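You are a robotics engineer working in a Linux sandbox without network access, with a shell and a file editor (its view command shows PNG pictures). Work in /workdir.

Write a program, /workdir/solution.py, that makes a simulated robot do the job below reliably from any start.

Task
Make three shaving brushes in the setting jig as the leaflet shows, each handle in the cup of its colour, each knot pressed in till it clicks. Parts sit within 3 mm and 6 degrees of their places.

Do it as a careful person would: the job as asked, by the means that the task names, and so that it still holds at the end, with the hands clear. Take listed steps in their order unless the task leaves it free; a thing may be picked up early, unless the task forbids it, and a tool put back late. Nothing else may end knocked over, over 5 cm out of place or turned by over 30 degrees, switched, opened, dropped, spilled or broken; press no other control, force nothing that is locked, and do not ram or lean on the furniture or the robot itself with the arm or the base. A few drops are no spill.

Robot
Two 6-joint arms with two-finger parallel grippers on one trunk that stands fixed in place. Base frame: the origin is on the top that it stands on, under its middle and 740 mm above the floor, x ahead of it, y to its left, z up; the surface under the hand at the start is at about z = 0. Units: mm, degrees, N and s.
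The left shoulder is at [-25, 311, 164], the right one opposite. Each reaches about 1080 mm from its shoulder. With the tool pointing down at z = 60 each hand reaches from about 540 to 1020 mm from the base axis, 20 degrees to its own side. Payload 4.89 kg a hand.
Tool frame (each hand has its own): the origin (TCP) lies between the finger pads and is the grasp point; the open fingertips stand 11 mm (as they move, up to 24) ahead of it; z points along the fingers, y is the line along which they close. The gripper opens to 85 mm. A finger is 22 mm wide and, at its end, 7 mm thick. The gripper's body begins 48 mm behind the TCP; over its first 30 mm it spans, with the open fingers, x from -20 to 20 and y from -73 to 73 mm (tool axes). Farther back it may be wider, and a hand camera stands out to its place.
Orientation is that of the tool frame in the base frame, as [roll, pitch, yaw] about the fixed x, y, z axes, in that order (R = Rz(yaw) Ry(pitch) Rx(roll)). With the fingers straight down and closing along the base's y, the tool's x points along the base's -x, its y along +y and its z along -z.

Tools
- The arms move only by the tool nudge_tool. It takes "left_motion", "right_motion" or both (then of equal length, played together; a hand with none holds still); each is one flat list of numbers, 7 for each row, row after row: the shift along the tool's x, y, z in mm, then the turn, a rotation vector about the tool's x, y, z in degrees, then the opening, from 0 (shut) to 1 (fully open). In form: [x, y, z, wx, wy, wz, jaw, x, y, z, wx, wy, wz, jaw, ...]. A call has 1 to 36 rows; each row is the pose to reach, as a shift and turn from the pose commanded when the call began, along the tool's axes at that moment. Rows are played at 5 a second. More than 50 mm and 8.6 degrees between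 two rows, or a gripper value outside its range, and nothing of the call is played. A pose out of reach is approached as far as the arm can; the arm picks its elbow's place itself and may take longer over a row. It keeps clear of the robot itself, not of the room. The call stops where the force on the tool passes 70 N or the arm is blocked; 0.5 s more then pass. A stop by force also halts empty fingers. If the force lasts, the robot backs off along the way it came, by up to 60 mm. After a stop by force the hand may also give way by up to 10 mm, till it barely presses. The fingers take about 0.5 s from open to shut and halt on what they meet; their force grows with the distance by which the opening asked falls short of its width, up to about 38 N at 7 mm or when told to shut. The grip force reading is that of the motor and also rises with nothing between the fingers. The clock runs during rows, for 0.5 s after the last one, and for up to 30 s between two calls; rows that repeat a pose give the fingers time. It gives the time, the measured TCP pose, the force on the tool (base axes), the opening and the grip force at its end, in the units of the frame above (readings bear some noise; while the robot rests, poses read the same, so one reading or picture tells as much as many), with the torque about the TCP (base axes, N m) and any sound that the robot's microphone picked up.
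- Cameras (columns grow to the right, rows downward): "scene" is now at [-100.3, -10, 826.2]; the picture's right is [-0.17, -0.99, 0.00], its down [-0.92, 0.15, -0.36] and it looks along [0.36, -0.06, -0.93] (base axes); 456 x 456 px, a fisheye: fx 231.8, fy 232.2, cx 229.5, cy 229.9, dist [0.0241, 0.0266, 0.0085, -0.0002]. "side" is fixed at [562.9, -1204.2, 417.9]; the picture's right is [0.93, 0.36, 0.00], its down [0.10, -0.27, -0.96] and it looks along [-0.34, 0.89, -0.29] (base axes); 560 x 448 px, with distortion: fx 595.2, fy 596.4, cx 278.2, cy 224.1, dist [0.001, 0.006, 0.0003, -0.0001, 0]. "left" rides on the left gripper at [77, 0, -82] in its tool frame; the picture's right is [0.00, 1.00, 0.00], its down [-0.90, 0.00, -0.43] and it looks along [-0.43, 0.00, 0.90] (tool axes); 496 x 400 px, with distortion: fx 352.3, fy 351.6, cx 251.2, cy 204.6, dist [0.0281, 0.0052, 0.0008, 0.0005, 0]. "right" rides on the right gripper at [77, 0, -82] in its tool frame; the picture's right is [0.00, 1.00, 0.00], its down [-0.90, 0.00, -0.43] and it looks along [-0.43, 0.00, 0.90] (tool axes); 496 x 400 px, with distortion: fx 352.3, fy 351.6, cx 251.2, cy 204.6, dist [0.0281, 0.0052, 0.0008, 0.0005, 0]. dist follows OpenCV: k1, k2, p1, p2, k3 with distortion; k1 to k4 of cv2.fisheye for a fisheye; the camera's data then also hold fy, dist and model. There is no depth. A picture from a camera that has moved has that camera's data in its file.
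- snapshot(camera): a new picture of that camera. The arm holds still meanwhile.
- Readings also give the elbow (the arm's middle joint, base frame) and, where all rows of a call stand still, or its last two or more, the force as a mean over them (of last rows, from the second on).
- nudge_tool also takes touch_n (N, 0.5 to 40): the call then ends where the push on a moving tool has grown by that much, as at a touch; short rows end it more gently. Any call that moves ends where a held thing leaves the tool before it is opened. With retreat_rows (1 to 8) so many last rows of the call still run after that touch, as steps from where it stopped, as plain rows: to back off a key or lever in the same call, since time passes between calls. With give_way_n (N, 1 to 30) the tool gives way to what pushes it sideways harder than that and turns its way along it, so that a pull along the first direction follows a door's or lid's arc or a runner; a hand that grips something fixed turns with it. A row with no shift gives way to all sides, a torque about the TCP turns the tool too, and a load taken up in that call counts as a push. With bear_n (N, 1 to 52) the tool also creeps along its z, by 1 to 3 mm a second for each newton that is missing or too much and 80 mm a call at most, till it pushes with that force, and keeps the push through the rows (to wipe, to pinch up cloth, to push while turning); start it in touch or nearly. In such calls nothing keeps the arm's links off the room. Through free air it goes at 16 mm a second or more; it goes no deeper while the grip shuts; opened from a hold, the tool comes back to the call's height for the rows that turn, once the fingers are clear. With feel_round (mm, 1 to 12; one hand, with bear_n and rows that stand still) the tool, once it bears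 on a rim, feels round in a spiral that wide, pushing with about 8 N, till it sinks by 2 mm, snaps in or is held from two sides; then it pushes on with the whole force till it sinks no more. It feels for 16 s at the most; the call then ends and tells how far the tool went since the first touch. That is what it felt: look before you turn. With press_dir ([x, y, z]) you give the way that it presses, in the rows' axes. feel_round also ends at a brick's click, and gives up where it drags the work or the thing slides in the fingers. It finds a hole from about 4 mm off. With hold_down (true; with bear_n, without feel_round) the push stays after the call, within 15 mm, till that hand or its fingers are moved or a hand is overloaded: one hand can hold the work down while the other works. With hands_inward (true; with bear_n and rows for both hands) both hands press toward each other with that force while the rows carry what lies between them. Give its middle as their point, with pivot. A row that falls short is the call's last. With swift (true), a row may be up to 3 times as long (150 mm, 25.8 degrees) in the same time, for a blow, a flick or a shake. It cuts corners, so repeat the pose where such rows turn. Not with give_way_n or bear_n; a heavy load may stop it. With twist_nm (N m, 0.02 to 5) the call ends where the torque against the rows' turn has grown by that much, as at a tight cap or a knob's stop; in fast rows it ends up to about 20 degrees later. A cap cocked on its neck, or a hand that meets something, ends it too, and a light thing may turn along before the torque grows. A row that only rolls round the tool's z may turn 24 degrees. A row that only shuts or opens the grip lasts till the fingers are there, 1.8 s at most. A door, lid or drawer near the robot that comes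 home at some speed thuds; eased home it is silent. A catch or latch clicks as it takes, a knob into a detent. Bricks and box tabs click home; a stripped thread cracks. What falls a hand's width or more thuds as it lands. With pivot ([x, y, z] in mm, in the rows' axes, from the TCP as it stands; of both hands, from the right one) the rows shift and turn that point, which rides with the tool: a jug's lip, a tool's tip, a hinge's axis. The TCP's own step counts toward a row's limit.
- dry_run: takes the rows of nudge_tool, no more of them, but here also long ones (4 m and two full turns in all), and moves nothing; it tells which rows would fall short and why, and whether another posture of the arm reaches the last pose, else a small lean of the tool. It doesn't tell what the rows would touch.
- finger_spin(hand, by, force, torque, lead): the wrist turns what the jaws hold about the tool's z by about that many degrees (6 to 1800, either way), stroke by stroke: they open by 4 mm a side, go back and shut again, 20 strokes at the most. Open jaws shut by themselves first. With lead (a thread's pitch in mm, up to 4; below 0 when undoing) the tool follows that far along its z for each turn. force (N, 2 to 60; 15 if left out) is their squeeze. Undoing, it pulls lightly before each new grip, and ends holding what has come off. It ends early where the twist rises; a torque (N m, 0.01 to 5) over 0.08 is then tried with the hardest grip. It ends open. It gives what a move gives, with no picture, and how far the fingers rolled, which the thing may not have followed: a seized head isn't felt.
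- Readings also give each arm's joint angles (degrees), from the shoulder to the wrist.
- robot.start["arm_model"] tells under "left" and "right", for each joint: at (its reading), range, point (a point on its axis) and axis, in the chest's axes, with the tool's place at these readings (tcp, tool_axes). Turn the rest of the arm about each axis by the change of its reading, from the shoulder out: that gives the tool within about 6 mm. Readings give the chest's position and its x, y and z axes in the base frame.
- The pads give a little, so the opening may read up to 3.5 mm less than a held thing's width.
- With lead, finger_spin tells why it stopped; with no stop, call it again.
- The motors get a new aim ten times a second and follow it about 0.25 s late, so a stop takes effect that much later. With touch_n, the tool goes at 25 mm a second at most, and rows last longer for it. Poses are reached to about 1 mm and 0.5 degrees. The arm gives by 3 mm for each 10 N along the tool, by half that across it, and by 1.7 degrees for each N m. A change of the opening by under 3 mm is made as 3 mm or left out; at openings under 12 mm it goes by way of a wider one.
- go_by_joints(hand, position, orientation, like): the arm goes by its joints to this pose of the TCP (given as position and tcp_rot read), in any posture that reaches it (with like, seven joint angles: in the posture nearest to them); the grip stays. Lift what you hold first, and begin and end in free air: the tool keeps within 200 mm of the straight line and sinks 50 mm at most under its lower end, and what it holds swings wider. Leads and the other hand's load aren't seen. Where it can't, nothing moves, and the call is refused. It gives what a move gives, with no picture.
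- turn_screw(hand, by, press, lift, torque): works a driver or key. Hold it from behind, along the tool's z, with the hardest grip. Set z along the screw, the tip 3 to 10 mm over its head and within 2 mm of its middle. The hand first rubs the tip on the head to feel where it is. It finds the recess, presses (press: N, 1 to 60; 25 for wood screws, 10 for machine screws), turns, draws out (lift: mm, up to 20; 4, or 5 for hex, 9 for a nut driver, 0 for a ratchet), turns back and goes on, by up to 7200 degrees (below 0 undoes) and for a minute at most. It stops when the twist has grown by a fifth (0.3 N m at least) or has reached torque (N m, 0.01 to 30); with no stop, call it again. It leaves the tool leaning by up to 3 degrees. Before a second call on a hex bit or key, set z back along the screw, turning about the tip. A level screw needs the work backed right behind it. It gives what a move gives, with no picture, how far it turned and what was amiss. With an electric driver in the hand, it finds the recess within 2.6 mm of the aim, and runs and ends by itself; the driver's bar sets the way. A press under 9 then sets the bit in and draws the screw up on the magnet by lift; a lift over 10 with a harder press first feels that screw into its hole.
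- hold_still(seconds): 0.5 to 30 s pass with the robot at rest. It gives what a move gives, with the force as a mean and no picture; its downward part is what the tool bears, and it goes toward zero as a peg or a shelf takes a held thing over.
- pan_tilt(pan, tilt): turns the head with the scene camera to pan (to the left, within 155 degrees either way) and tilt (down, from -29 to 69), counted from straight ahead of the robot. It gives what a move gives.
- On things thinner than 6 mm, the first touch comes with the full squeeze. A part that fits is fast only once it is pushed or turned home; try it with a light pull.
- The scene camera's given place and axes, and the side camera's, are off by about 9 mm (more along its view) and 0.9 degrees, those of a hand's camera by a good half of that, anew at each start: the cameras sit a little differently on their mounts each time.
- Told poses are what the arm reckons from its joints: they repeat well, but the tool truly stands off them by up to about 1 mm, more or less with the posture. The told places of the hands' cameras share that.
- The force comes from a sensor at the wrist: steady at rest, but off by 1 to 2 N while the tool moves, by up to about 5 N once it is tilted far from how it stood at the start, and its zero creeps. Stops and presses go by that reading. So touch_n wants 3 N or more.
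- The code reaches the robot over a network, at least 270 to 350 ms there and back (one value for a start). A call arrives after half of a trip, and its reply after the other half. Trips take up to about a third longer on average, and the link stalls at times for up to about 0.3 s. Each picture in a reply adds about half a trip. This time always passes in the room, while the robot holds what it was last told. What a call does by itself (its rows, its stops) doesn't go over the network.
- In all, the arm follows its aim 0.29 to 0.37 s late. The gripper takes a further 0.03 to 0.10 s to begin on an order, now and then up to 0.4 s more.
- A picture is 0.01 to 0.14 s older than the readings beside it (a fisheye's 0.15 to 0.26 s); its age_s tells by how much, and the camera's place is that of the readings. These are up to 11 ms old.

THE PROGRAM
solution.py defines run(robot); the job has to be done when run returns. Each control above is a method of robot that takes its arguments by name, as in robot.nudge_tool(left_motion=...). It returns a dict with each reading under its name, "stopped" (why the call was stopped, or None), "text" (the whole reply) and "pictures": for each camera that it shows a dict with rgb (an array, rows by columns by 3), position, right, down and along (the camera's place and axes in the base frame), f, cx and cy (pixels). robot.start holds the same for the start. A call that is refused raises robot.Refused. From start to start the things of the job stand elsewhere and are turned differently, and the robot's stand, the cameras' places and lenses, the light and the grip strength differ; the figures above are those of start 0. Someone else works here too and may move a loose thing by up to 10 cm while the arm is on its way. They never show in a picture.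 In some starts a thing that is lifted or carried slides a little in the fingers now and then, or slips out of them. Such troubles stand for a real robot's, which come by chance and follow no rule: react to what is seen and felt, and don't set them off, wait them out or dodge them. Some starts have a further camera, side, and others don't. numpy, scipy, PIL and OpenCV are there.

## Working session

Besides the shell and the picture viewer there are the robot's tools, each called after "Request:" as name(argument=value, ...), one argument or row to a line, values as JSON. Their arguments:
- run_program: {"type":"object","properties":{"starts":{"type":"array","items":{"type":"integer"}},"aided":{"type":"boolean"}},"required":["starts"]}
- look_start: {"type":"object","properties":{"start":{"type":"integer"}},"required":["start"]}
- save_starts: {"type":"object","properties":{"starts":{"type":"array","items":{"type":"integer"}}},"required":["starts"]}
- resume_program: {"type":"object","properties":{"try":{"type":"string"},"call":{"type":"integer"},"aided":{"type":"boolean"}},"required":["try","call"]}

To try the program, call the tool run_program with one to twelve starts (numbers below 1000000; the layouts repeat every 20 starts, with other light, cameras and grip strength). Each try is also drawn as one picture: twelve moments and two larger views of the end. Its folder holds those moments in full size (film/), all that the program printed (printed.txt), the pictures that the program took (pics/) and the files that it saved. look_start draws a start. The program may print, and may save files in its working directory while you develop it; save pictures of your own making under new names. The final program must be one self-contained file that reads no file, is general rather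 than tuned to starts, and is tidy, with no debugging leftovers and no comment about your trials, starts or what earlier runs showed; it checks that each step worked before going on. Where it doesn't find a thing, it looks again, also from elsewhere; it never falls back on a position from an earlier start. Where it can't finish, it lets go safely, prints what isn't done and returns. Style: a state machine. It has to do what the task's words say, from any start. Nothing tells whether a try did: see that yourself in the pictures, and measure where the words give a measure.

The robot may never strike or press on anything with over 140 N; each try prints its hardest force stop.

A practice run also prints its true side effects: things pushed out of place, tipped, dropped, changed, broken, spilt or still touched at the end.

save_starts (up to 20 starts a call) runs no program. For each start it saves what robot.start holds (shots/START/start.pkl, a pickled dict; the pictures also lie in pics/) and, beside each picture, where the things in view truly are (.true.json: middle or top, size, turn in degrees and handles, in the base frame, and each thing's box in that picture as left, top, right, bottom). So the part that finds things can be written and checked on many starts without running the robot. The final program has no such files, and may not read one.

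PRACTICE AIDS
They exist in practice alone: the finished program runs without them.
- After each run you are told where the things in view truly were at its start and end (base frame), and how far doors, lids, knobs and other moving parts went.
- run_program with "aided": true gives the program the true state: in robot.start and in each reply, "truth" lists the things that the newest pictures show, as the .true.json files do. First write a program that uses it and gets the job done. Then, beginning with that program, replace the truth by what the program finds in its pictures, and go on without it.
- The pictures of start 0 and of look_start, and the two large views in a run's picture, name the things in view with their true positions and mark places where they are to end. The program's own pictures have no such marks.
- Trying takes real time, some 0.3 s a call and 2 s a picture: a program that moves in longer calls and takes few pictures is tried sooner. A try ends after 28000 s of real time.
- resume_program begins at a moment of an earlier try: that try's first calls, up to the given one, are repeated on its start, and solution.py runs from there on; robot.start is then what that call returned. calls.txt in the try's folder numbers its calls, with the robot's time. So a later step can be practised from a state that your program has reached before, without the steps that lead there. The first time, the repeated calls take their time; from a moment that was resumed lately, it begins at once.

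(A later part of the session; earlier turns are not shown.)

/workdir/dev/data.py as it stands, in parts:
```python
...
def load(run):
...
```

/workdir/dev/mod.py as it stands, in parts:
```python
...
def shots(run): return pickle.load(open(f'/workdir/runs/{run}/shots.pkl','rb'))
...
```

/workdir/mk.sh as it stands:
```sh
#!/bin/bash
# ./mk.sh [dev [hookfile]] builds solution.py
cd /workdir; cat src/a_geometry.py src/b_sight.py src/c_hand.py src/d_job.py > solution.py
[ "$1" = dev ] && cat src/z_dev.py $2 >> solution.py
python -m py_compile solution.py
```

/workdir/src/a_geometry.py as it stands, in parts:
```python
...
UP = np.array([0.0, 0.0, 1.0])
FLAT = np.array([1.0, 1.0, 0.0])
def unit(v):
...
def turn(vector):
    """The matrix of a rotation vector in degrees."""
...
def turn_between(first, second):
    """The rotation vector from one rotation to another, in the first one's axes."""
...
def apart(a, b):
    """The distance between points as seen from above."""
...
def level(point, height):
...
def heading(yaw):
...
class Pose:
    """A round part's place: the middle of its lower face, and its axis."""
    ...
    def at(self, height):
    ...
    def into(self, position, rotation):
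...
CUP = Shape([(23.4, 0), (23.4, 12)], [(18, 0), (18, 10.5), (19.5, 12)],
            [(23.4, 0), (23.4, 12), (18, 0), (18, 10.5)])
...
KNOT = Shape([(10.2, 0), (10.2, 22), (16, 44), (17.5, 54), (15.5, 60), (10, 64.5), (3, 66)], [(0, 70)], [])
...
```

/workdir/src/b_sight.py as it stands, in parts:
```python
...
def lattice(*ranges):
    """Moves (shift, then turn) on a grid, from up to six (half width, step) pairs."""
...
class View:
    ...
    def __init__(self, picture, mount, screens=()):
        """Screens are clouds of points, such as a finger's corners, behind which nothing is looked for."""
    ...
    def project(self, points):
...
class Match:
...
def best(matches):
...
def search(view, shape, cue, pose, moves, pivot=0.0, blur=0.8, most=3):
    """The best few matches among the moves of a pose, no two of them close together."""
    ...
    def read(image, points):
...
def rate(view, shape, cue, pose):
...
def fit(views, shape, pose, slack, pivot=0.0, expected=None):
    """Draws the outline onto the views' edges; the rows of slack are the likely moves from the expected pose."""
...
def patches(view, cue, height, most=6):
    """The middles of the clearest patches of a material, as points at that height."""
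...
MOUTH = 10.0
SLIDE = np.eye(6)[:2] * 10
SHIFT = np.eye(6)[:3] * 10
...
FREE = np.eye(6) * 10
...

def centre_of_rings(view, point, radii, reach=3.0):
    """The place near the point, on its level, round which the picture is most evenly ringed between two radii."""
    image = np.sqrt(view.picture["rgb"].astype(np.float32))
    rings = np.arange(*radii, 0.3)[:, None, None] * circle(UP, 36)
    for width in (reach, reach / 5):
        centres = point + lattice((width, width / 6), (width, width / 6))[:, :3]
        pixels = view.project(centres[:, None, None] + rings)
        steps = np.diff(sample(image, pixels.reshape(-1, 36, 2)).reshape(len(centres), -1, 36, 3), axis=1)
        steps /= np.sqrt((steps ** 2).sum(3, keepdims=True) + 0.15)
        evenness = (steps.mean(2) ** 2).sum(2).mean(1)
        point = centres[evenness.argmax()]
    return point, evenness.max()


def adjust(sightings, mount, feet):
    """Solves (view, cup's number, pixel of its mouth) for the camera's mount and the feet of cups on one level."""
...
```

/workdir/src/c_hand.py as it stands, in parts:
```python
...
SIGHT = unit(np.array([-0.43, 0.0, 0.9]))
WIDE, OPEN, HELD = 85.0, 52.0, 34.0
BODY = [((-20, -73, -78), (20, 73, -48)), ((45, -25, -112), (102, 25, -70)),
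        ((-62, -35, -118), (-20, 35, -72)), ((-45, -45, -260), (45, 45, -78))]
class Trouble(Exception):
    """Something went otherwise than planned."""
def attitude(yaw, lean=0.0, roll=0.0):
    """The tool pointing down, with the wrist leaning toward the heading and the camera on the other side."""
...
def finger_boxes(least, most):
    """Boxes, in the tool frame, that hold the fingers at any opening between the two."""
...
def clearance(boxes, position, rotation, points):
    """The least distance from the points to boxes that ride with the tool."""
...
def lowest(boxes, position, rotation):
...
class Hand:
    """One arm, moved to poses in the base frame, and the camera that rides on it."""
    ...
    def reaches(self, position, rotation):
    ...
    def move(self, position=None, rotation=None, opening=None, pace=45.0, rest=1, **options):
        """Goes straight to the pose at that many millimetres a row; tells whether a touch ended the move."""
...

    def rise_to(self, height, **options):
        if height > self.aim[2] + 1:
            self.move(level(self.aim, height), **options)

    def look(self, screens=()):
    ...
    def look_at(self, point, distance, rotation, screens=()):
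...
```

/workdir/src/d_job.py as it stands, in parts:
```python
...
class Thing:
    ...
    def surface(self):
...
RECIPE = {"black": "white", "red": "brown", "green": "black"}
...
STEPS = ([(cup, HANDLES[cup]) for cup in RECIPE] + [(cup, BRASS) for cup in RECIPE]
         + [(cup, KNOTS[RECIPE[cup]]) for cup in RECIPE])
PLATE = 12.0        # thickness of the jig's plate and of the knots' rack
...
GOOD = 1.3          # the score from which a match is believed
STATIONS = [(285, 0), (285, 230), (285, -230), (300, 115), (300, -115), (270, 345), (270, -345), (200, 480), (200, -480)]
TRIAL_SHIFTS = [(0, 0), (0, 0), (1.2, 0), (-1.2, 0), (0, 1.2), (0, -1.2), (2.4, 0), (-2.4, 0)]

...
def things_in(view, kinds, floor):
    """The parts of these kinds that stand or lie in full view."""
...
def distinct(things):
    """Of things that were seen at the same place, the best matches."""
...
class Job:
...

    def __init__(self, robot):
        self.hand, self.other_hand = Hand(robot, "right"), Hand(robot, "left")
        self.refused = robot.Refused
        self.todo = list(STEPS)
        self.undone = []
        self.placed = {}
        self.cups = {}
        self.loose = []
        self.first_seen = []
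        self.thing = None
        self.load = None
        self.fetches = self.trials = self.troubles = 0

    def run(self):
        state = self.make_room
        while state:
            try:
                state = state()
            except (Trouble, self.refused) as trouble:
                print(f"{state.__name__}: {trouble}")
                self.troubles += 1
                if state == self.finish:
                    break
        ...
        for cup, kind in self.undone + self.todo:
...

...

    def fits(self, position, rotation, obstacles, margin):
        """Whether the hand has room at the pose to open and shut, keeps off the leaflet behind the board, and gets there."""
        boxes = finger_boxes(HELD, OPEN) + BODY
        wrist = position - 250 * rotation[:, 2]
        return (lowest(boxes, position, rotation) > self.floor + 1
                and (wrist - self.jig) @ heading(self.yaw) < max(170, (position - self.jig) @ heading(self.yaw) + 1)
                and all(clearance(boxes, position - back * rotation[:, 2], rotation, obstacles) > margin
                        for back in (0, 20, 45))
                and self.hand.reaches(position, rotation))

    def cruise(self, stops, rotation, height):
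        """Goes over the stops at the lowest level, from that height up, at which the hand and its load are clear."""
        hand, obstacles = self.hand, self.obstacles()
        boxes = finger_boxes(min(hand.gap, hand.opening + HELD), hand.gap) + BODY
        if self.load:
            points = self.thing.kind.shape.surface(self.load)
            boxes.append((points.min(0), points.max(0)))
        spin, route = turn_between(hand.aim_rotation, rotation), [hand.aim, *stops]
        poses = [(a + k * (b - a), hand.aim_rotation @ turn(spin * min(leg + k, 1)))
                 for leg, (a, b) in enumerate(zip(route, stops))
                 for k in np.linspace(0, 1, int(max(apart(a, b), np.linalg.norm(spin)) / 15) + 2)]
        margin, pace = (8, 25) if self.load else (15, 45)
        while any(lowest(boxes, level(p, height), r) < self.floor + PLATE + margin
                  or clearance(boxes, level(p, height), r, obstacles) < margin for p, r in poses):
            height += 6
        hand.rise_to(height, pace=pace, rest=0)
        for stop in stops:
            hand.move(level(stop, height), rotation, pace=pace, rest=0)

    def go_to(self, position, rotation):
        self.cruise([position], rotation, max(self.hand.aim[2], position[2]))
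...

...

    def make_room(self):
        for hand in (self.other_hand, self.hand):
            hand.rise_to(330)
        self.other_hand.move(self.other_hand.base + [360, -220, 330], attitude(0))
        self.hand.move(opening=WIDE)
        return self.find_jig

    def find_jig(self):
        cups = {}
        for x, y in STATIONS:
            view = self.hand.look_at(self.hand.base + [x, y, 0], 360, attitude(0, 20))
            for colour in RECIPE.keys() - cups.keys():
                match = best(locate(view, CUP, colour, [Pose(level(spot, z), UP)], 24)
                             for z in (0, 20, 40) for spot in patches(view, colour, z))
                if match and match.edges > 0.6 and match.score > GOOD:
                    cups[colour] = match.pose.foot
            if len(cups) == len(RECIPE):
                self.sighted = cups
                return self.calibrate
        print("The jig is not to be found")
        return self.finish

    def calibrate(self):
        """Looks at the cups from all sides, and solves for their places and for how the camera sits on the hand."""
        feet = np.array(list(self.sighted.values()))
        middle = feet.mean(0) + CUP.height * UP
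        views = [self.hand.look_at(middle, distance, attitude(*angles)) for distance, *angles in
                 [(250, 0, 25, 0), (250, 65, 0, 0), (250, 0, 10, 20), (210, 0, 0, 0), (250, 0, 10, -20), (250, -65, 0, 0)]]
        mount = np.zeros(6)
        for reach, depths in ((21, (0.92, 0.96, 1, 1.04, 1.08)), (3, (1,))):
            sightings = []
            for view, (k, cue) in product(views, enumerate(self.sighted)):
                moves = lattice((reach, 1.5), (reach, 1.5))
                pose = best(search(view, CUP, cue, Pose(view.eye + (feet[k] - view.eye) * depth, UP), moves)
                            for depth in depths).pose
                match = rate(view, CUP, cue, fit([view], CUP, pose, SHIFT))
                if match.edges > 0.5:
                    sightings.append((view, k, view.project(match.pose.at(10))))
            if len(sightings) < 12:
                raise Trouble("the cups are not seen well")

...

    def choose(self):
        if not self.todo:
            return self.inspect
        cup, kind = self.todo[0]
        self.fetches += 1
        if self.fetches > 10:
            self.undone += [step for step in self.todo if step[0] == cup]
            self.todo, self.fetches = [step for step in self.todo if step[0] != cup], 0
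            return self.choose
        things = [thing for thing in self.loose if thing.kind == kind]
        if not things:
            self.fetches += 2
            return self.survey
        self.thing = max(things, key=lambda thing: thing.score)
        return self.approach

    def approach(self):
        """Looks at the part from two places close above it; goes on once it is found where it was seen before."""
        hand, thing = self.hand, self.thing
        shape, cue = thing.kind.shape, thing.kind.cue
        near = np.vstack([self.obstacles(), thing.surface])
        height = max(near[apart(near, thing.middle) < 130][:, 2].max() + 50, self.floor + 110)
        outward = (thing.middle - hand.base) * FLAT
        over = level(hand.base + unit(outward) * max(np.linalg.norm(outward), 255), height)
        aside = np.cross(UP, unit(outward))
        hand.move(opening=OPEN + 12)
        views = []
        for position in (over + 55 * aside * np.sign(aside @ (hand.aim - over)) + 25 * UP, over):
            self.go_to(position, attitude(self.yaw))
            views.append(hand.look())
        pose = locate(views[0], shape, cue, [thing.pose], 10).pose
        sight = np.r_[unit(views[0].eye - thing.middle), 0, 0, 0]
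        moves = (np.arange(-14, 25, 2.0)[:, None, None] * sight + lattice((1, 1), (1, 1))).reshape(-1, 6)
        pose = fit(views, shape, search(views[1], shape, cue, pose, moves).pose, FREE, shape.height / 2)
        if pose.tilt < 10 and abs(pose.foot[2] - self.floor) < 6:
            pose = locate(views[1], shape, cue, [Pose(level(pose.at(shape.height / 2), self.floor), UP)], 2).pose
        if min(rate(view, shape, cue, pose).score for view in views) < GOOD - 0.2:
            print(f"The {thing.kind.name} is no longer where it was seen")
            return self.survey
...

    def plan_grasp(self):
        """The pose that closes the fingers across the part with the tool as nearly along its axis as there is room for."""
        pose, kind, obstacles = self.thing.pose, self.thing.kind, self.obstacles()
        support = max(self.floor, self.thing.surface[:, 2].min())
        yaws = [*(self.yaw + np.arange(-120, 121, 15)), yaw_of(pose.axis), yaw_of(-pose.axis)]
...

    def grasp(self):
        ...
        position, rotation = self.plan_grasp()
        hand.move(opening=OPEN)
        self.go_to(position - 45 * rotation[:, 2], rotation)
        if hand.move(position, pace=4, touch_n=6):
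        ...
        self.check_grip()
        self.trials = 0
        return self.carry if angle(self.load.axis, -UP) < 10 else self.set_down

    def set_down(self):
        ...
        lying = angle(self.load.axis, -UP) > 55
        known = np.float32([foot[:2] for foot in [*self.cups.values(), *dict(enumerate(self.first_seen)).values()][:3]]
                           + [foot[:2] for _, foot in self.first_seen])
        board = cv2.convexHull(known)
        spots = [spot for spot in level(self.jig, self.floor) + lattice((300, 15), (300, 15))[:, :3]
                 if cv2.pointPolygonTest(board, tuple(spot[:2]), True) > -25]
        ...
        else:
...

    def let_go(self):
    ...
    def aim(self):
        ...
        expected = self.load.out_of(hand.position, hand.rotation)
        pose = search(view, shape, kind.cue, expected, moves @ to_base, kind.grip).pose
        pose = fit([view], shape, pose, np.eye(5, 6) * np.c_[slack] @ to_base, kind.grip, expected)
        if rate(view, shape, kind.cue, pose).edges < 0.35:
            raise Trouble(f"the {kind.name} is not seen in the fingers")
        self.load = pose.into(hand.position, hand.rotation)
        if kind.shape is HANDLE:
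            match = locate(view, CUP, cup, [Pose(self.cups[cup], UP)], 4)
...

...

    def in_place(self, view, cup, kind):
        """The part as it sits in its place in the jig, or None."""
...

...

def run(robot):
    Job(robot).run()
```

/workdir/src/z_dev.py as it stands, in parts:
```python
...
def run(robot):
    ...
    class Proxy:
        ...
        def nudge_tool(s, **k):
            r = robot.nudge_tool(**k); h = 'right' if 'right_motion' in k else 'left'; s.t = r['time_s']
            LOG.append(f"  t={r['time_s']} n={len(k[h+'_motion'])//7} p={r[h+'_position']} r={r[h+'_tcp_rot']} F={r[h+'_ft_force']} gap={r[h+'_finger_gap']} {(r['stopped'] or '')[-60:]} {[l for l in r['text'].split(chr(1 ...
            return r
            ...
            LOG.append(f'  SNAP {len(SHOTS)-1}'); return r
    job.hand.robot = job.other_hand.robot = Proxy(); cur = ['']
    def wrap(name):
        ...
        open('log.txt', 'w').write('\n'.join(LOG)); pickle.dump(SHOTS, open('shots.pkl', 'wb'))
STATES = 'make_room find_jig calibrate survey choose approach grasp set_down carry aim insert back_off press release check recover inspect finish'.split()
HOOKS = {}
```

```bash
cd /workdir; python - <<'EOF'
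p='src/d_job.py'; s=open(p).read()
def sub(a,b,new):
    global s
    i=s.index(a); j=s.index(b,i) if b else len(s)
    s=s[:i]+new+s[j:]
sub('    def __init__(self, robot):','    def run(self):','''    def __init__(self, robot):
        self.hand, self.other_hand = Hand(robot, "right"), Hand(robot, "left")
        self.refused = robot.Refused
        self.todo, self.undone = list(STEPS), []
        self.cups = {}          # colour: the middle of that cup's floor
        self.placed = {}        # step: the part as it sits in the jig
        self.loose = []         # the parts seen on the board
        self.laid_out = []      # (kind, foot) of the parts as they were first seen
        self.doubted = []       # sightings that a close look did not bear out
        self.thing = None       # the part in work
        self.load = None        # its pose in the tool frame while it is held
        self.target = None      # the middle of the cup's floor as seen together with the load
        self.fetches = self.trials = self.troubles = 0

''')
s=s.replace('self.first_seen','self.laid_out')
sub('    def fits(self','    def go_to','''    def fits(self, position, rotation, obstacles, margin):
        """Whether the hand has room at the pose, keeps off the leaflet behind the board, and gets there."""
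        boxes = finger_boxes(HELD, OPEN) + BODY
        tool, wrist = ((position - back * rotation[:, 2] - self.jig) @ heading(self.yaw) for back in (0, 250))
        room = min(clearance(boxes, position - back * rotation[:, 2], rotation, obstacles) for back in (0, 20, 45))
        return (room > margin and wrist < max(170, tool + 1) and lowest(BODY, position, rotation) > self.floor + 8
                and self.hand.reaches(position, rotation))

    def cruise(self, stops, rotation, height):
        """Goes over the stops at the lowest level, from that height up, at which the hand and its load are clear."""
        hand, obstacles = self.hand, self.obstacles()
        boxes = finger_boxes(hand.gap, hand.gap) + BODY
        if self.load:
            points = self.thing.kind.shape.surface(self.load)
            boxes.append((points.min(0), points.max(0)))
        spin, route = turn_between(hand.aim_rotation, rotation), [hand.aim, *stops]
        poses = [(a + k * (b - a), hand.aim_rotation @ turn(spin * min(leg + k, 1)))
                 for leg, (a, b) in enumerate(zip(route, stops))
                 for k in np.linspace(0, 1, int(max(apart(a, b), np.linalg.norm(spin)) / 15) + 2)]
        margin, pace = (8, 25) if self.load else (15, 45)
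        while any(lowest(boxes, level(p, height), r) < self.floor + PLATE + margin
                  or clearance(boxes, level(p, height), r, obstacles) < margin for p, r in poses):
            height += 6
        hand.rise_to(height, pace=pace, rest=0)
        for stop in stops:
            hand.move(level(stop, height), rotation, pace=pace, rest=0)

''')
sub('    def make_room','    def choose','''    def make_room(self):
        for hand in (self.other_hand, self.hand):
            hand.rise_to(330)
        self.other_hand.move(self.other_hand.base + [360, -220, 330], attitude(0))
        self.hand.open_to(WIDE)
        return self.find_jig

    def find_jig(self):
        cups = {}
        for x, y in STATIONS:
            view = self.hand.look_at(self.hand.base + [x, y, 0], 360, attitude(0, 20))
            for colour in RECIPE.keys() - cups.keys():
                match = best(locate(view, CUP, colour, [Pose(level(spot, z), UP)], 24)
                             for z in (0, 20, 40) for spot in patches(view, colour, z, most=4))
                if match and match.edges > 0.6 and match.score > GOOD:
                    cups[colour] = match.pose.foot
            if len(cups) == len(RECIPE):
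                self.cups = cups
                return self.calibrate
        raise Trouble("the jig is not to be found")

    def calibrate(self):
        """Looks at the cups from all sides, and solves for their places and for how the camera sits on the hand."""
        middle, colours, feet = self.jig + CUP.height * UP, list(self.cups), np.array(list(self.cups.values()))
        self.cups, mount = {}, self.hand.mount
        views = [self.hand.look_at(middle, distance, attitude(*angles)) for distance, *angles in CALIBRATION_VIEWS]
        for reach, depths in ((21, (0.92, 0.96, 1, 1.04, 1.08)), (0, [1]), (0, [1])):
            sightings = []
            for view, (k, colour) in product(views, enumerate(colours)):
                guesses = [Pose(view.eye + (feet[k] - view.eye) * depth, UP) for depth in depths]
                match = locate(view, CUP, colour, guesses, reach, SHIFT)
                if match.edges > 0.5:
                    sightings.append((view, k, view.project(match.pose.at(MOUTH))))
            if len(sightings) < 2 * len(views):
                raise Trouble("the cups are not seen well")
            mount, feet, error = adjust(sightings, mount, feet)
        if error > 1.0:
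            raise Trouble("the views of the cups do not agree")
        self.hand.mount, self.cups = mount, dict(zip(colours, feet))
        return self.survey

    # ------------------------------------------------------------------ states: fetching a part

    def survey(self):
        """Looks over the board, from one station after another, until every part that is still needed is seen."""
        hand, wanted = self.hand, [kind for _, kind in self.todo]
        hand.rise_to(self.floor + 190)
        hand.open_to(WIDE)
        stations = [hand.base + [x, y, self.floor] for x, y in STATIONS]
        stations[:3] = sorted(stations[:3], key=lambda station: apart(station, hand.aim))
        self.loose, self.thing, missing = [], None, []
        for station in stations:
            view = hand.look_at(station, 350, attitude(0, 20), [thing.surface for thing in self.placed.values()])
            self.loose = distinct(self.loose + [thing for thing in things_in(view, wanted, self.floor)
                                                if self.believes(thing)])
            missing = [kind for kind in wanted if [thing.kind for thing in self.loose].count(kind) < wanted.count(kind)]
            if not missing:
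                break
        self.laid_out = self.laid_out or [(thing.kind, thing.pose.foot) for thing in self.loose]
        return self.look_in_seat if wanted[0] in missing else self.choose

    def believes(self, thing):
        """A sighting is not believed on a cup, or where a close look has just belied it."""
        return (all(apart(thing.middle, foot) > CUP.radius for foot in self.cups.values())
                and all(apart(thing.middle, other.middle) > 10 for other in self.doubted if other.kind == thing.kind))

    def look_in_seat(self):
        """A part that is nowhere on the board may have dropped into its place; a knot then still wants pressing."""
        seated = self.seated()
        if seated and seated.kind.shape is KNOT:
            self.loose.append(seated)
        elif seated:
            self.tick_off(seated)
        return self.choose

''')
sub('    def choose','    def plan_grasp','''    def choose(self):
        if not self.todo:
            return self.finish
        cup, kind = self.todo[0]
        self.fetches += 1
        if self.fetches > 12:
            self.undone += [step for step in self.todo if step[0] == cup]
            self.todo, self.fetches = [step for step in self.todo if step[0] != cup], 0
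            return self.choose
        things = [thing for thing in self.loose if thing.kind == kind]
        if not things:
            self.fetches += 2
            self.doubted = []
            return self.survey
        self.thing = max(things, key=lambda thing: thing.score)
        return self.approach

    def approach(self):
        """Looks at the part from two places close above it; goes on once it is found where it was seen before."""
        hand, thing = self.hand, self.thing
        near = np.vstack([self.obstacles(), thing.surface])
        height = max(near[apart(near, thing.middle) < 130][:, 2].max() + 50, self.floor + 110)
        outward = (thing.middle - hand.base) * FLAT
        over = level(hand.base + unit(outward) * max(np.linalg.norm(outward), 255), height)
        aside = np.cross(UP, unit(outward))
        hand.open_to(OPEN + 12)
        views = []
        for position in (over + 55 * aside * np.sign(aside @ (hand.aim - over)) + 25 * UP, over):
            self.go_to(position, attitude(self.yaw))
            views.append(hand.look())
        match = triangulate(views, thing.kind.shape, thing.kind.cue, thing.pose, self.floor)
        if match.score < GOOD - 0.2:
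            self.doubted.append(thing)
            raise Trouble(f"the {thing.kind.name} is no longer where it was seen")
        before, thing.pose = thing.middle, match.pose
        return self.grasp if np.linalg.norm(thing.middle - before) < 6 else self.choose

''')
s=s.replace('support = max(self.floor, self.thing.surface[:, 2].min())','support = self.thing.surface[:, 2].min()')
s=s.replace('''        hand.move(opening=OPEN)
        self.go_to(position - 45''','''        hand.open_to(OPEN)
        self.go_to(position - 45''')
s=s.replace('''        self.trials = 0
        return self.carry''','''        self.trials, self.doubted = 0, []
        return self.carry''')
sub('        known = np.float32','        spots = [spot','''        known = [*self.cups.values(), *(foot for _, foot in self.laid_out)]
        board = cv2.convexHull(np.float32(known)[:, :2].copy())
''')
s=s.replace('''        pose = search(view, shape, kind.cue, expected, moves @ to_base, kind.grip).pose
        pose = fit([view], shape, pose, np.eye(5, 6) * np.c_[slack] @ to_base, kind.grip, expected)
        if rate(view, shape, kind.cue, pose).edges < 0.35:
            raise Trouble(f"the {kind.name} is not seen in the fingers")
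        self.load = pose.into(hand.position, hand.rotation)
''','''        slack = np.eye(5, 6) * np.c_[slack] @ to_base
        match = best(rate(view, shape, kind.cue, fit([view], shape, rough.pose, slack, kind.grip, expected))
                     for rough in search(view, shape, kind.cue, expected, moves @ to_base, kind.grip))
        if match.edges < 0.35:
            raise Trouble(f"the {kind.name} is not seen in the fingers")
        self.load = match.pose.into(hand.position, hand.rotation)
''')
sub('    def in_place','def run(robot)','''    def seated(self):
        """Looks at the present step's place; gives the part as it sits there, or None."""
        cup, kind = self.todo[0]
        pose = Pose(self.cups[cup] + kind.seat * UP, UP)
        self.go_to(pose.at(kind.shape.height + 75), attitude(self.yaw))
        match = locate(self.hand.look(), kind.shape, kind.cue, [pose], 1.5)
        good = match.score > GOOD - 0.3 and match.material > 0.03 and apart(match.pose.foot, pose.foot) < 3
        return Thing(kind, match.pose, match.score) if good else None

    def tick_off(self, seated):
        self.placed[self.todo.pop(0)] = seated
        self.thing, self.fetches = None, 0

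    def check(self):
        seated = self.seated()
        if not seated:
            raise Trouble(f"the {self.thing.kind.name} is not seen in its place")
        self.loose.remove(self.thing)
        self.tick_off(seated)
        return self.choose

    # ------------------------------------------------------------------ states: troubles and the end

    def recover(self):
        """Sets down a part that is still held; otherwise draws back to look anew."""
        hand = self.hand
        hand.move(rest=2)
        if self.load and hand.gap > 8:
            return self.set_down
        self.load = None
        hand.move(hand.aim - 30 * hand.rotation[:, 2], pace=15)
        return self.survey if self.cups else self.make_room

    def finish(self):
        if self.load:
            self.hand.move(level(self.hand.aim, self.floor), pace=3, touch_n=5)
            self.let_go()
        self.hand.rise_to(300)
        return None


''')
s=s.replace('''TRIAL_SHIFTS =''','''CALIBRATION_VIEWS = [(250, 0, 25, 0), (250, 65, 0, 0), (250, 0, 10, 20),
                     (210, 0, 0, 0), (250, 0, 10, -20), (250, -65, 0, 0)]
TRIAL_SHIFTS =''')
open(p,'w').write(s)

p='src/b_sight.py'; s=open(p).read()
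s=s.replace('''def centre_of_rings''','''def triangulate(views, shape, cue, pose, floor):
    """The worse of two views' matches of a body near the pose, at whatever height and tilt suits them both."""
    middle, options = shape.height / 2, []
    first = locate(views[0], shape, cue, [pose], 10).pose
    sight = np.r_[unit(views[0].eye - first.at(middle)), 0, 0, 0]
    moves = (np.arange(-14, 25, 2.0)[:, None, None] * sight + lattice((1, 1), (1, 1))).reshape(-1, 6)
    for rough in search(views[1], shape, cue, first, moves):
        pose = fit(views, shape, rough.pose, FREE, middle)
        if pose.tilt < 10 and abs(pose.foot[2] - floor) < 5:
            pose = fit(views[1:], shape, Pose(level(pose.at(middle), floor), UP), SLIDE)
        options.append(min((rate(view, shape, cue, pose) for view in views), key=lambda match: match.score))
    return best(options)


def centre_of_rings''')
open(p,'w').write(s)

p='src/c_hand.py'; s=open(p).read()
s=s.replace('''    def rise_to(self''','''    def open_to(self, opening):
        if abs(opening - self.opening) > 1:
            self.move(opening=opening)

    def rise_to(self''')
open(p,'w').write(s)

p='src/z_dev.py'; s=open(p).read()
s=s.replace("check recover inspect finish","check look_in_seat recover finish")
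s=s.replace("""{(r['stopped'] or '')[-60:]}""","""{'TOUCH' if 'as much as was asked' in (r['stopped'] or '') else (r['stopped'] or '')[:150]}""")
s=s.replace("""    job.hand.robot = job.other""","""    global locate, triangulate
    def spy(f):
        def g(*a, **k):
            m = f(*a, **k)
            if cur[0] in ('grasp', 'aim', 'check', 'look_in_seat') or f.__name__ == 'triangulate': LOG.append(f'  ~ {f.__name__} {np.round(m.pose.foot,1)} tilt {m.pose.tilt:.0f} e {m.edges:.2f} m {m.material:.2f}')
            return m
        return g
    if not hasattr(locate, 'spied'):
        locate, triangulate = spy(locate), spy(triangulate); locate.spied = 1
    job.hand.robot = job.other""")
open(p,'w').write(s)
EOF
./mk.sh dev
```

```text
(no output)
```

Request:
run_program(
  starts=[14,3,12],
  aided=true,
)

```text
start 14: the program ran to its end; ended at 469 s after 289 calls; force stops 0; side effects: none; picture: runs/010_start14/film.png
truly, at the start (base frame, mm): black handle middle [390.0, -180.0, 37.0], turned -90.0 degrees; brass collar middle [250.0, -105.0, 14.0], turned -90.0 degrees; red handle middle [250.0, -180.0, 37.0], turned -90.0 degrees; brass collar middle [320.0, -105.0, 14.0], turned -90.0 degrees; green handle middle [320.0, -180.0, 37.0], turned -90.0 degrees; brass collar middle [390.0, -105.0, 14.0], turned -90.0 degrees; white bristle knot middle [320.0, -595.0, 42.0], turned -90.0 degrees; brown bristle knot middle [390.0, -595.0, 42.0], turned -90.0 degrees; black bristle knot middle [250.0, -595.0, 42.0], turned -90.0 degrees; blue work t-shirt middle [107.0, -1003.0, 44.0], its own corners (two of the hem, then the upper outer ends) [[116.0, -1097.0, 3.0], [89.0, -993.0, 2.0], [236.0, -1084.0, 12.0], [48.0, -1072.0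, 1.0]], the middle of its top edge [140.0, -893.0, 5.0], 12% lying open
truly, at the end (base frame, mm): black handle middle [309.0, -300.0, 49.0], turned -88.0 degrees; brass collar middle [309.0, -460.0, 70.0], turned -89.0 degrees; red handle middle [310.0, -380.0, 49.0], turned -89.0 degrees; brass collar middle [309.0, -380.0, 70.0], turned -89.0 degrees; green handle middle [309.0, -460.0, 49.0], turned -90.0 degrees; brass collar middle [309.0, -300.0, 70.0], turned -89.0 degrees; white bristle knot middle [309.0, -300.0, 98.0], turned -90.0 degrees; brown bristle knot middle [310.0, -380.0, 98.0], turned -90.0 degrees; black bristle knot middle [309.0, -460.0, 98.0], turned -90.0 degrees; setting jig middle [310.0, -380.0, 21.0], turned -90.0 degrees; shaving brush kit board middle [335.0, -380.0, 11.0], turned -90.0 degrees; leaflet middle [610.0, -406.0, 133.0], turned -89.0 degrees

start 3: the program ran to its end; ended at 921 s after 483 calls; force stops 0; side effects: none; picture: runs/010_start3/film.png
truly, at the start (base frame, mm): black handle middle [390.0, -180.0, 37.0], turned -90.0 degrees; brass collar middle [250.0, -105.0, 14.0], turned -90.0 degrees; red handle middle [250.0, -180.0, 37.0], turned -90.0 degrees; brass collar middle [320.0, -105.0, 14.0], turned -90.0 degrees; green handle middle [320.0, -180.0, 37.0], turned -90.0 degrees; brass collar middle [390.0, -105.0, 14.0], turned -90.0 degrees; white bristle knot middle [320.0, -595.0, 42.0], turned -90.0 degrees; brown bristle knot middle [390.0, -595.0, 42.0], turned -90.0 degrees; black bristle knot middle [250.0, -595.0, 42.0], turned -90.0 degrees; blue work t-shirt middle [107.0, -1003.0, 44.0], its own corners (two of the hem, then the upper outer ends) [[116.0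, -1097.0, 3.0], [89.0, -993.0, 2.0], [236.0, -1084.0, 12.0], [48.0, -1072.0, 1.0]], the middle of its top edge [140.0, -893.0, 5.0], 12% lying open; setting jig middle [310.0, -380.0, 21.0], turned -90.0 degrees; shaving brush kit board middle [335.0, -380.0, 11.0], turned -90.0 degrees
truly, at the end (base frame, mm): black handle middle [309.0, -301.0, 49.0], turned -90.0 degrees; brass collar middle [310.0, -461.0, 70.0], turned -88.0 degrees; red handle middle [310.0, -381.0, 49.0], turned -94.0 degrees; brass collar middle [309.0, -381.0, 70.0], turned -89.0 degrees; green handle middle [310.0, -461.0, 49.0], turned -90.0 degrees; brass collar middle [309.0, -301.0, 70.0], turned -89.0 degrees; white bristle knot middle [309.0, -301.0, 98.0], turned -92.0 degrees; brown bristle knot middle [310.0, -381.0, 98.0], turned -90.0 degrees; black bristle knot middle [310.0, -461.0, 98.0], turned -90.0 degrees; setting jig middle [310.0, -380.0, 21.0], turned -90.0 degrees; shaving brush kit board middle [335.0, -380.0, 11.0], turned -90.0 degrees; leaflet middle [616.0, -392.0, 133.0], turned -90.0 degrees
find_jig: the jig is not to be found
find_jig: the jig is not to be found
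find_jig: the jig is not to be found
find_jig: the jig is not to be found
find_jig: the jig is not to be found
find_jig: the jig is not to be found
find_jig: the jig is not to be found
find_jig: the jig is not to be found
retry brown knot 9.5
retry brown knot 10.3

start 12: the program ran to its end; ended at 992 s after 574 calls; force stops 0; side effects: none; picture: runs/010_start12/film.png
truly, at the start (base frame, mm): black handle middle [390.0, -180.0, 37.0], turned -90.0 degrees; brass collar middle [250.0, -105.0, 14.0], turned -90.0 degrees; red handle middle [250.0, -180.0, 37.0], turned -90.0 degrees; brass collar middle [320.0, -105.0, 14.0], turned -90.0 degrees; green handle middle [320.0, -180.0, 37.0], turned -90.0 degrees; brass collar middle [390.0, -105.0, 14.0], turned -90.0 degrees; white bristle knot middle [320.0, -595.0, 42.0], turned -90.0 degrees; brown bristle knot middle [390.0, -595.0, 42.0], turned -90.0 degrees; black bristle knot middle [250.0, -595.0, 42.0], turned -90.0 degrees; blue work t-shirt middle [107.0, -1003.0, 44.0], its own corners (two of the hem, then the upper outer ends) [[116.0, -1097.0, 3.0], [89.0, -993.0, 2.0], [236.0, -1084.0, 12.0], [48.0, -1072.0, 1.0]], the middle of its top edge [140.0, -893.0, 5.0], 12% lying open; leaflet middle [615.0, -395.0, 133.0], turned -90.0 degrees
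truly, at the end (base frame, mm): black handle middle [412.0, -203.0, 37.0], turned -179.0 degrees; brass collar middle [309.0, -460.0, 70.0], turned -89.0 degrees; red handle middle [309.0, -380.0, 49.0], turned -90.0 degrees; brass collar middle [309.0, -380.0, 70.0], turned -89.0 degrees; green handle middle [309.0, -460.0, 49.0], turned -90.0 degrees; brass collar middle [411.0, -203.0, 58.0], turned -177.0 degrees; white bristle knot middle [412.0, -203.0, 86.0], turned -180.0 degrees; brown bristle knot middle [309.0, -380.0, 98.0], turned -80.0 degrees; black bristle knot middle [309.0, -460.0, 98.0], turned -90.0 degrees; setting jig middle [310.0, -380.0, 21.0], turned -90.0 degrees; shaving brush kit board middle [335.0, -380.0, 11.0], turned -90.0 degrees; leaflet middle [615.0, -395.0, 133.0], turned -90.0 degrees
retry red handle 10.9
retry red handle 9.3
retry white knot 10.5
check: the white knot is not seen in its place
approach: the white knot is no longer where it was seen
approach: the white knot is no longer where it was seen
approach: the white knot is no longer where it was seen
aim: the place for the white knot is not seen
set_down white knot
approach: the white knot is no longer where it was seen
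approach: the white knot is no longer where it was seen
approach: the white knot is no longer where it was seen
approach: the white knot is no longer where it was seen
retry brown knot 9.5
retry brown knot 9.9
retry black knot 9.9
retry black knot 10.5
Not done: the white knot of the brush in the black cup
```

```bash
cd /workdir; for r in 010_start14 010_start3 010_start12; do echo == $r; grep -E "^= (load|depth|mount)|TROUBLE|^  ~ locate" runs/$r/log.txt | grep -v "~" | cut -c1-150 | head -50; done
```

```text
== 010_start14
= mount [ 1.1 -0.1 -1.2 -0.9 -0.3 -0.3] cups [[309.6, -298.6, 20.9], [309.3, -378.6, 20.9], [309.1, -458.9, 20.9]]
= load [ 0.2 -0.1 43.2] [-0.   0.1] 
= load [-1.   1.7 43.9] [ 1.3 -1.3] target [ 308.8 -298.    20.9]
= depth -0.3
= load [ 0.1 -0.2 43.3] [0.1 0.2] 
= load [-0.6  1.7 43.6] [ 0.6 -1.5] target [ 309.1 -378.    20.9]
= depth 0.2
= load [ 0.4 -0.  43.7] [-0.1  0. ] 
= load [-0.3  1.6 45.1] [ 0.6 -1.3] target [ 309.1 -458.1   20.9]
= depth -1.3
= load [ 0.2 -0.  24.2] [0. 0.] 
= load [ 0.3  1.1 23.8] [ 3.1 -3.2] target [ 308.2 -297.2   20.9]
= depth 1.3
= load [ 0.  -0.  24.4] [-0.   0.2] 
= load [-0.3  1.5 24.3] [ 0.7 -1.2] target [ 308.3 -377.4   20.9]
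= depth 0.1
= load [-0.3 -0.  24.5] [-0.1  0. ] 
= load [-0.5  1.5 24. ] [ 0.1 -0.6] target [ 307.9 -457.8   20.9]
= depth 0.5
= load [ 0.2 -0.  57.3] [0.1 0. ] 
= load [ 0.1  0.6 57.1] [0.3 1.1] target [ 308.3 -297.5   20.9]
= depth 1.4
= load [ 0.2 -0.2 57.3] [-0.1  0.2] 
= load [-0.1  0.7 56.8] [0.1 1.3] target [ 308.5 -377.3   20.9]
= depth 1.9
= load [ 0.   0.  57.2] [ 0.1 -0. ] 
= load [-0.1  0.6 56.8] [0.2 1.2] target [ 308.1 -457.8   20.9]
= depth 1.7
== 010_start3
TROUBLE the jig is not to be found
TROUBLE the jig is not to be found
TROUBLE the jig is not to be found
TROUBLE the jig is not to be found
TROUBLE the jig is not to be found
TROUBLE the jig is not to be found
TROUBLE the jig is not to be found
TROUBLE the jig is not to be found
= mount [-1.9 -9.3  7.9 -0.   0.7 -0.6] cups [[311.3, -461.0, 20.0], [310.4, -379.8, 20.0], [309.7, -298.6, 20.0]]
= load [-0.1  0.2 43.5] [-0.2 -0.2] 
= load [ 0.3  1.1 41.6] [-0.4 -0.4] target [ 309.8 -299.2   20. ]
= depth 1.7
= load [ 0.4  0.1 43.8] [-0.1 -0.1] 
= load [ 1.1  1.1 42.3] [-0.5 -0.2] target [ 309.3 -379.7   20. ]
= depth 1.6
= load [ 0.5  0.1 43.4] [-0.1 -0.1] 
= load [ 0.9  1.  41.6] [-0.1 -0.1] target [ 309.3 -460.    20. ]
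= depth 1.9
= load [-0.2  0.  24.7] [-0.1 -0. ] 
= load [ 0.8  1.  22.9] [ 1.4 -0.1] target [ 308.9 -299.5   20. ]
= depth 2.0
= load [-0.2 -0.  25.1] [0. 0.] 
= load [ 0.8  0.8 22.6] [ 1.4 -0.9] target [ 308.5 -380.1   20. ]
= depth 2.3
= load [ 0.3 -0.  24.9] [0.  0.1] 
= load [ 0.8  0.6 22.2] [ 1.1 -0.7] target [ 309.  -460.3   20. ]
= depth 2.9
= load [ 0.3 -0.1 57.4] [0.  0.1] 
= load [-0.3 -4.  56.8] [1.  4.5] target [ 308.3 -300.4   20. ]
= depth 0.9
= load [-0.   0.2 57.2] [ 0.1 -0.2] 
= load [-0.   0.9 56.7] [ 0.7 -0.1] target [ 308.7 -380.6   20. ]
= depth 9.5
= load [ 0.4  1.1 56.3] [ 0.8 -0.1] target [ 308.4 -380.3   20. ]
= depth 10.3
= load [ 0.5  1.  55.5] [ 0.9 -0. ] target [ 308.7 -380.2   20. ]
= depth 3.1
= load [-0.3  0.1 57.4] [-0.1 -0.1] 
= load [ 0.1  0.7 57.3] [ 0.4 -0. ] target [ 309.1 -460.4   20. ]
= depth 1.5
== 010_start12
= mount [ 2.4 -4.4  1.4 -0.4  0.2  0. ] cups [[309.7, -459.8, 20.7], [310.3, -296.8, 20.7], [309.9, -378.2, 20.7]]
= load [ 0.6 -0.  43.4] [-0.  0.] 
= load [ 0.5  1.4 42.3] [-0.3 -1.2] target [ 308.2 -298.4   20.7]
= depth 1.0
= load [ 0.3 -0.  43.3] [-0.  0.] 
= load [ 0.1  1.2 42.5] [-0.4 -0.8] target [ 307.6 -378.    20.7]
= depth 10.9
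= load [-0.1  1.3 43.6] [-0.9 -0.3] target [ 307.8 -377.8   20.7]
= depth 9.3
= load [-0.2  1.1 43.8] [-1.  -0.1] target [ 307.7 -378.2   20.7]
= depth -0.4
= load [-0.2 -0.2 43.7] [0.2 0.2] 
= load [-0.4  1.3 42.9] [-0.2 -0.7] target [ 308.3 -457.8   20.7]
= depth 1.2
= load [ 0.1 -0.  24.3] [0.  0.1] 
= load [ 0.1  1.5 21.7] [1.3 0.3] target [ 306.6 -298.1   20.7]
= depth 2.7
= load [-0.2 -0.  25. ] [-0.1  0. ] 
= load [-0.   1.3 22.7] [ 1.7 -0.8] target [ 306.8 -377.9   20.7]
= depth 2.4
= load [-0.1  0.  24.6] [ 0.1 -0.1] 
= load [ 0.1  1.5 21.9] [1.6 0. ] target [ 307.  -457.8   20.7]
= depth 2.7
= load [ 0.3  0.2 57.4] [ 0.1 -0.2] 
= load [-0.2  0.6 57. ] [0.9 0.9] target [ 306.7 -298.2   20.7]
= depth 10.5
= load [-0.2  0.3 56.4] [1.  1.2] target [ 306.9 -298.5   20.7]
= depth 2.3
TROUBLE the white knot is not seen in its place
TROUBLE the white knot is no longer where it was seen
TROUBLE the white knot is no longer where it was seen
TROUBLE the white knot is no longer where it was seen
= load [ 2.1  0.8 57.1] [-2.  -0.8] 
TROUBLE the place for the white knot is not seen
TROUBLE the white knot is no longer where it was seen
TROUBLE the white knot is no longer where it was seen
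TROUBLE the white knot is no longer where it was seen
TROUBLE the white knot is no longer where it was seen
= load [-0.   0.  57.2] [-0.2 -0. ] 
= load [ 0.5  0.7 57.3] [-0.   0.8] target [ 307.2 -377.7   20.7]
= depth 9.5
= load [ 0.8  0.6 57.1] [0.2 1.1] target [ 307.2 -377.8   20.7]
= depth 9.9
= load [ 1.7 -3.7 56.1] [-0.6  5.7] target [ 307.  -377.9   20.7]
= depth 1.9
= load [ 0.1  0.1 56.9] [ 0.1 -0.1] 
= load [ 0.2  1.4 56.4] [0.1 0.3] target [ 307.4 -457.8   20.7]
= depth 9.9
= load [ 0.2  1.  55.9] [0.2 0.5] target [ 307.7 -458.    20.7]
= depth 10.5
```

View /workdir/runs/010_start12/film.png

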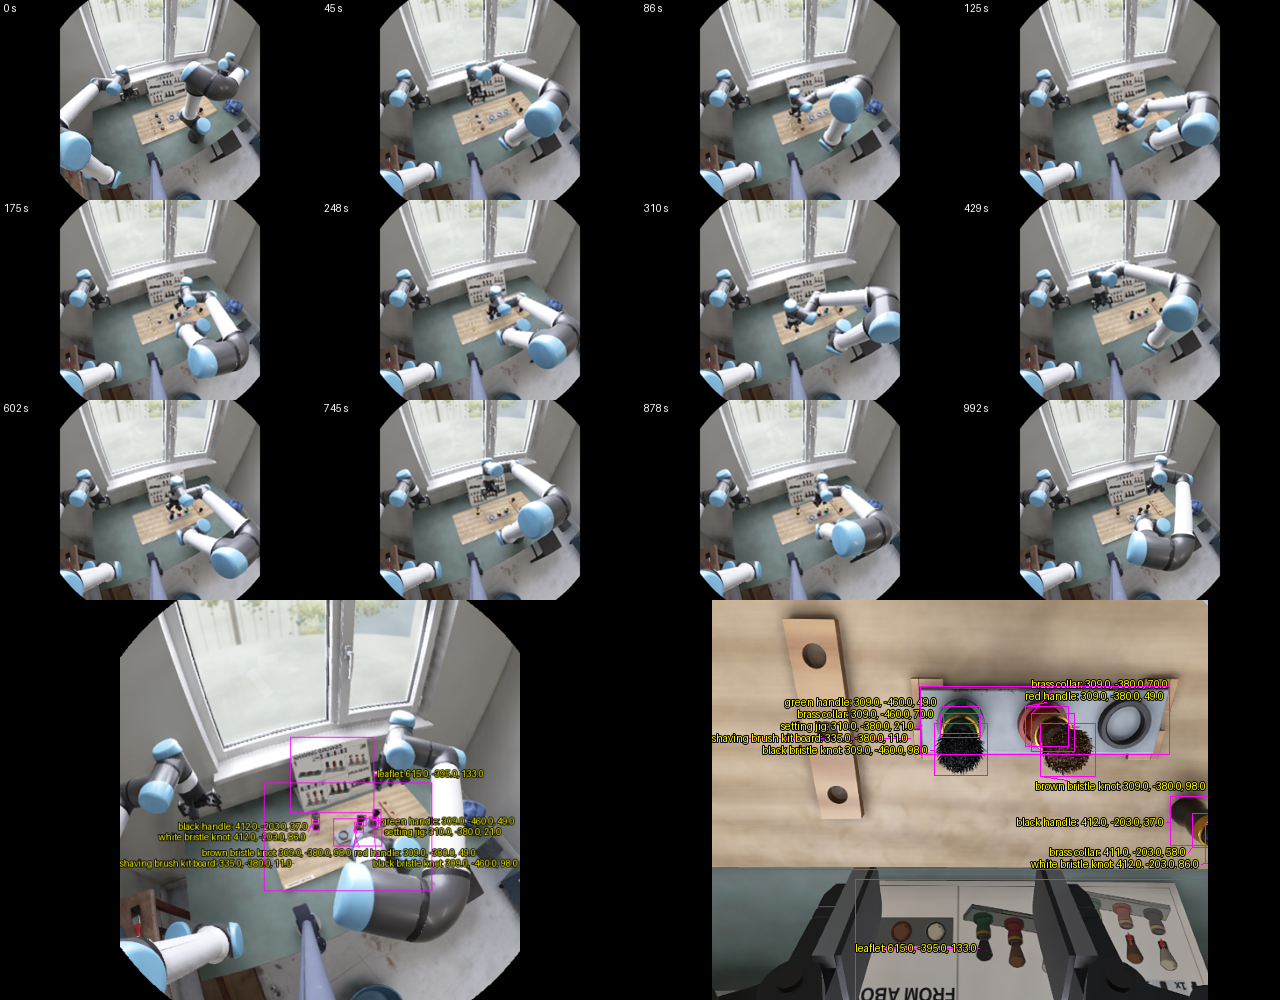

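```bash
cd /workdir/dev; cat > t23.py <<'EOF'
from mod import *
def rel(p,P,R):
    A=np.column_stack([p[n] for n in ('right','down','along')])
    N=np.column_stack([[0,1,0],unit(np.array([-0.9,0,-0.43])),SIGHT])
    return (p['position']-P)@R, Rotation.from_matrix(R.T@A@N.T).as_rotvec(degrees=True)
for run in ('010_start14','010_start12'):
    for s in shots(run)[:32]:
        if s['state'] in('aim','grasp','calibrate'): print(s['state'],*rel(s['pic'],s['position'],s['rotation']))
D=pickle.load(open('/workdir/runs/007_start14/shots.pkl','rb'))
print(D[0][1].keys(), D[0][1]['text'][:600])
for t,p,T,l in load('007_start14')[:22]: print(t,*rel(p,*tool(l)))
EOF
python t23.py
```

```text
calibrate [ 77.42   0.5  -81.04] [-0.14  0.06 -0.06]
calibrate [ 76.52   0.98 -81.4 ] [-0.08 -0.05  0.01]
calibrate [ 77.76   0.79 -80.86] [-0.09  0.02 -0.04]
calibrate [ 77.52   0.25 -81.67] [-0.2   0.06 -0.  ]
calibrate [ 77.29   0.34 -81.38] [-0.18  0.03 -0.05]
calibrate [ 78.07  -0.19 -81.43] [-0.04  0.12 -0.09]
grasp [ 77.5    0.77 -81.2 ] [-0.08  0.04 -0.06]
aim [ 77.7    0.88 -81.3 ] [-0.16  0.06  0.01]
grasp [ 77.85   0.56 -81.56] [-0.13  0.03 -0.04]
aim [ 77.76   0.92 -81.24] [-0.14  0.04  0.03]
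grasp [ 77.8    0.61 -81.4 ] [-0.13  0.03 -0.05]
aim [ 77.8    0.53 -81.3 ] [-0.14  0.03 -0.06]
grasp [ 77.5    0.43 -81.2 ] [-0.13  0.05 -0.05]
aim [ 77.4    0.83 -81.6 ] [-0.14  0.03 -0.05]
grasp [ 77.6    0.61 -81.5 ] [-0.16  0.06 -0.02]
calibrate [ 77.46   1.1  -81.17] [-0.1  -0.02  0.05]
calibrate [ 76.21   0.82 -81.5 ] [0.01 0.03 0.07]
calibrate [ 77.17   0.81 -81.23] [0.   0.02 0.05]
calibrate [ 78.26   1.21 -81.33] [-0.02 -0.01 -0.01]
calibrate [ 77.47   0.92 -82.03] [-0.11  0.05  0.02]
calibrate [ 78.12   0.2  -81.46] [0.03 0.07 0.06]
grasp [ 77.34   1.21 -81.16] [ 0.06 -0.02  0.05]
aim [ 77.11   1.13 -81.2 ] [0.06 0.04 0.05]
grasp [ 77.3    1.07 -81.6 ] [-0.04  0.04  0.07]
aim [ 77.41   0.89 -81.3 ] [ 0.02 -0.01  0.06]
aim [ 77.36   0.96 -81.34] [0.01 0.07 0.03]
aim [ 77.46   0.76 -81.44] [0.   0.07 0.03]
grasp [ 77.06   1.07 -81.43] [-0.01  0.06  0.03]
aim [ 77.25   1.18 -81.56] [0.   0.02 0.09]
grasp [ 77.31   1.3  -81.6 ] [-0.02  0.04  0.11]
aim [ 77.46   1.3  -80.88] [ 0.01 -0.02  0.09]
dict_keys(['stopped', 'text', 'taken', 'truth', 'pictures']) taken
survey [ 77.58   0.62 -80.93] [-0.11  0.03 -0.09]
survey [ 77.72   0.38 -81.3 ] [-0.19  0.01 -0.08]
survey [ 77.49   0.38 -81.28] [-0.19  0.03 -0.06]
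scene [ 484.07  355.95 -543.02] [  84.81   13.43 -140.8 ]
leaf [ 78.22   0.47 -81.43] [-0.15 -0.05  0.05]
cal [ 77.62   0.79 -81.17] [-0.15  0.12 -0.08]
cal [ 76.32   0.73 -81.34] [-0.09 -0.1  -0.03]
cal [ 77.6    0.76 -81.03] [-0.1   0.01 -0.13]
cal [ 77.8   -0.58 -81.4 ] [-0.01  0.22 -0.08]
cal [ 77.75   0.74 -81.03] [-0.14 -0.    0.01]
cal [ 77.32   0.6  -80.97] [-0.11  0.13 -0.02]
cal [ 77.59   0.71 -81.6 ] [-0.21  0.05 -0.02]
pre green handle [ 77.94   0.67 -81.06] [-0.07  0.01 -0.08]
at green handle [ 77.74   0.77 -81.46] [-0.07  0.03 -0.07]
lift green handle [ 77.65   0.77 -81.66] [-0.05  0.04 -0.06]
standoff green handle [ 77.34   0.57 -81.36] [-0.06  0.02 -0.07]
over green handle [ 77.84   0.47 -81.46] [-0.08  0.01 -0.06]
done green handle [ 77.46   0.73 -81.54] [-0.17  0.17 -0.05]
pre red handle [ 77.31   0.76 -81.37] [-0.1   0.1  -0.01]
at red handle [ 77.86   0.47 -81.14] [-0.1   0.02 -0.  ]
lift red handle [ 77.45   0.76 -81.64] [-0.07  0.02 -0.01]
standoff red handle [ 77.51   0.87 -81.47] [-0.09  0.11 -0.01]
```

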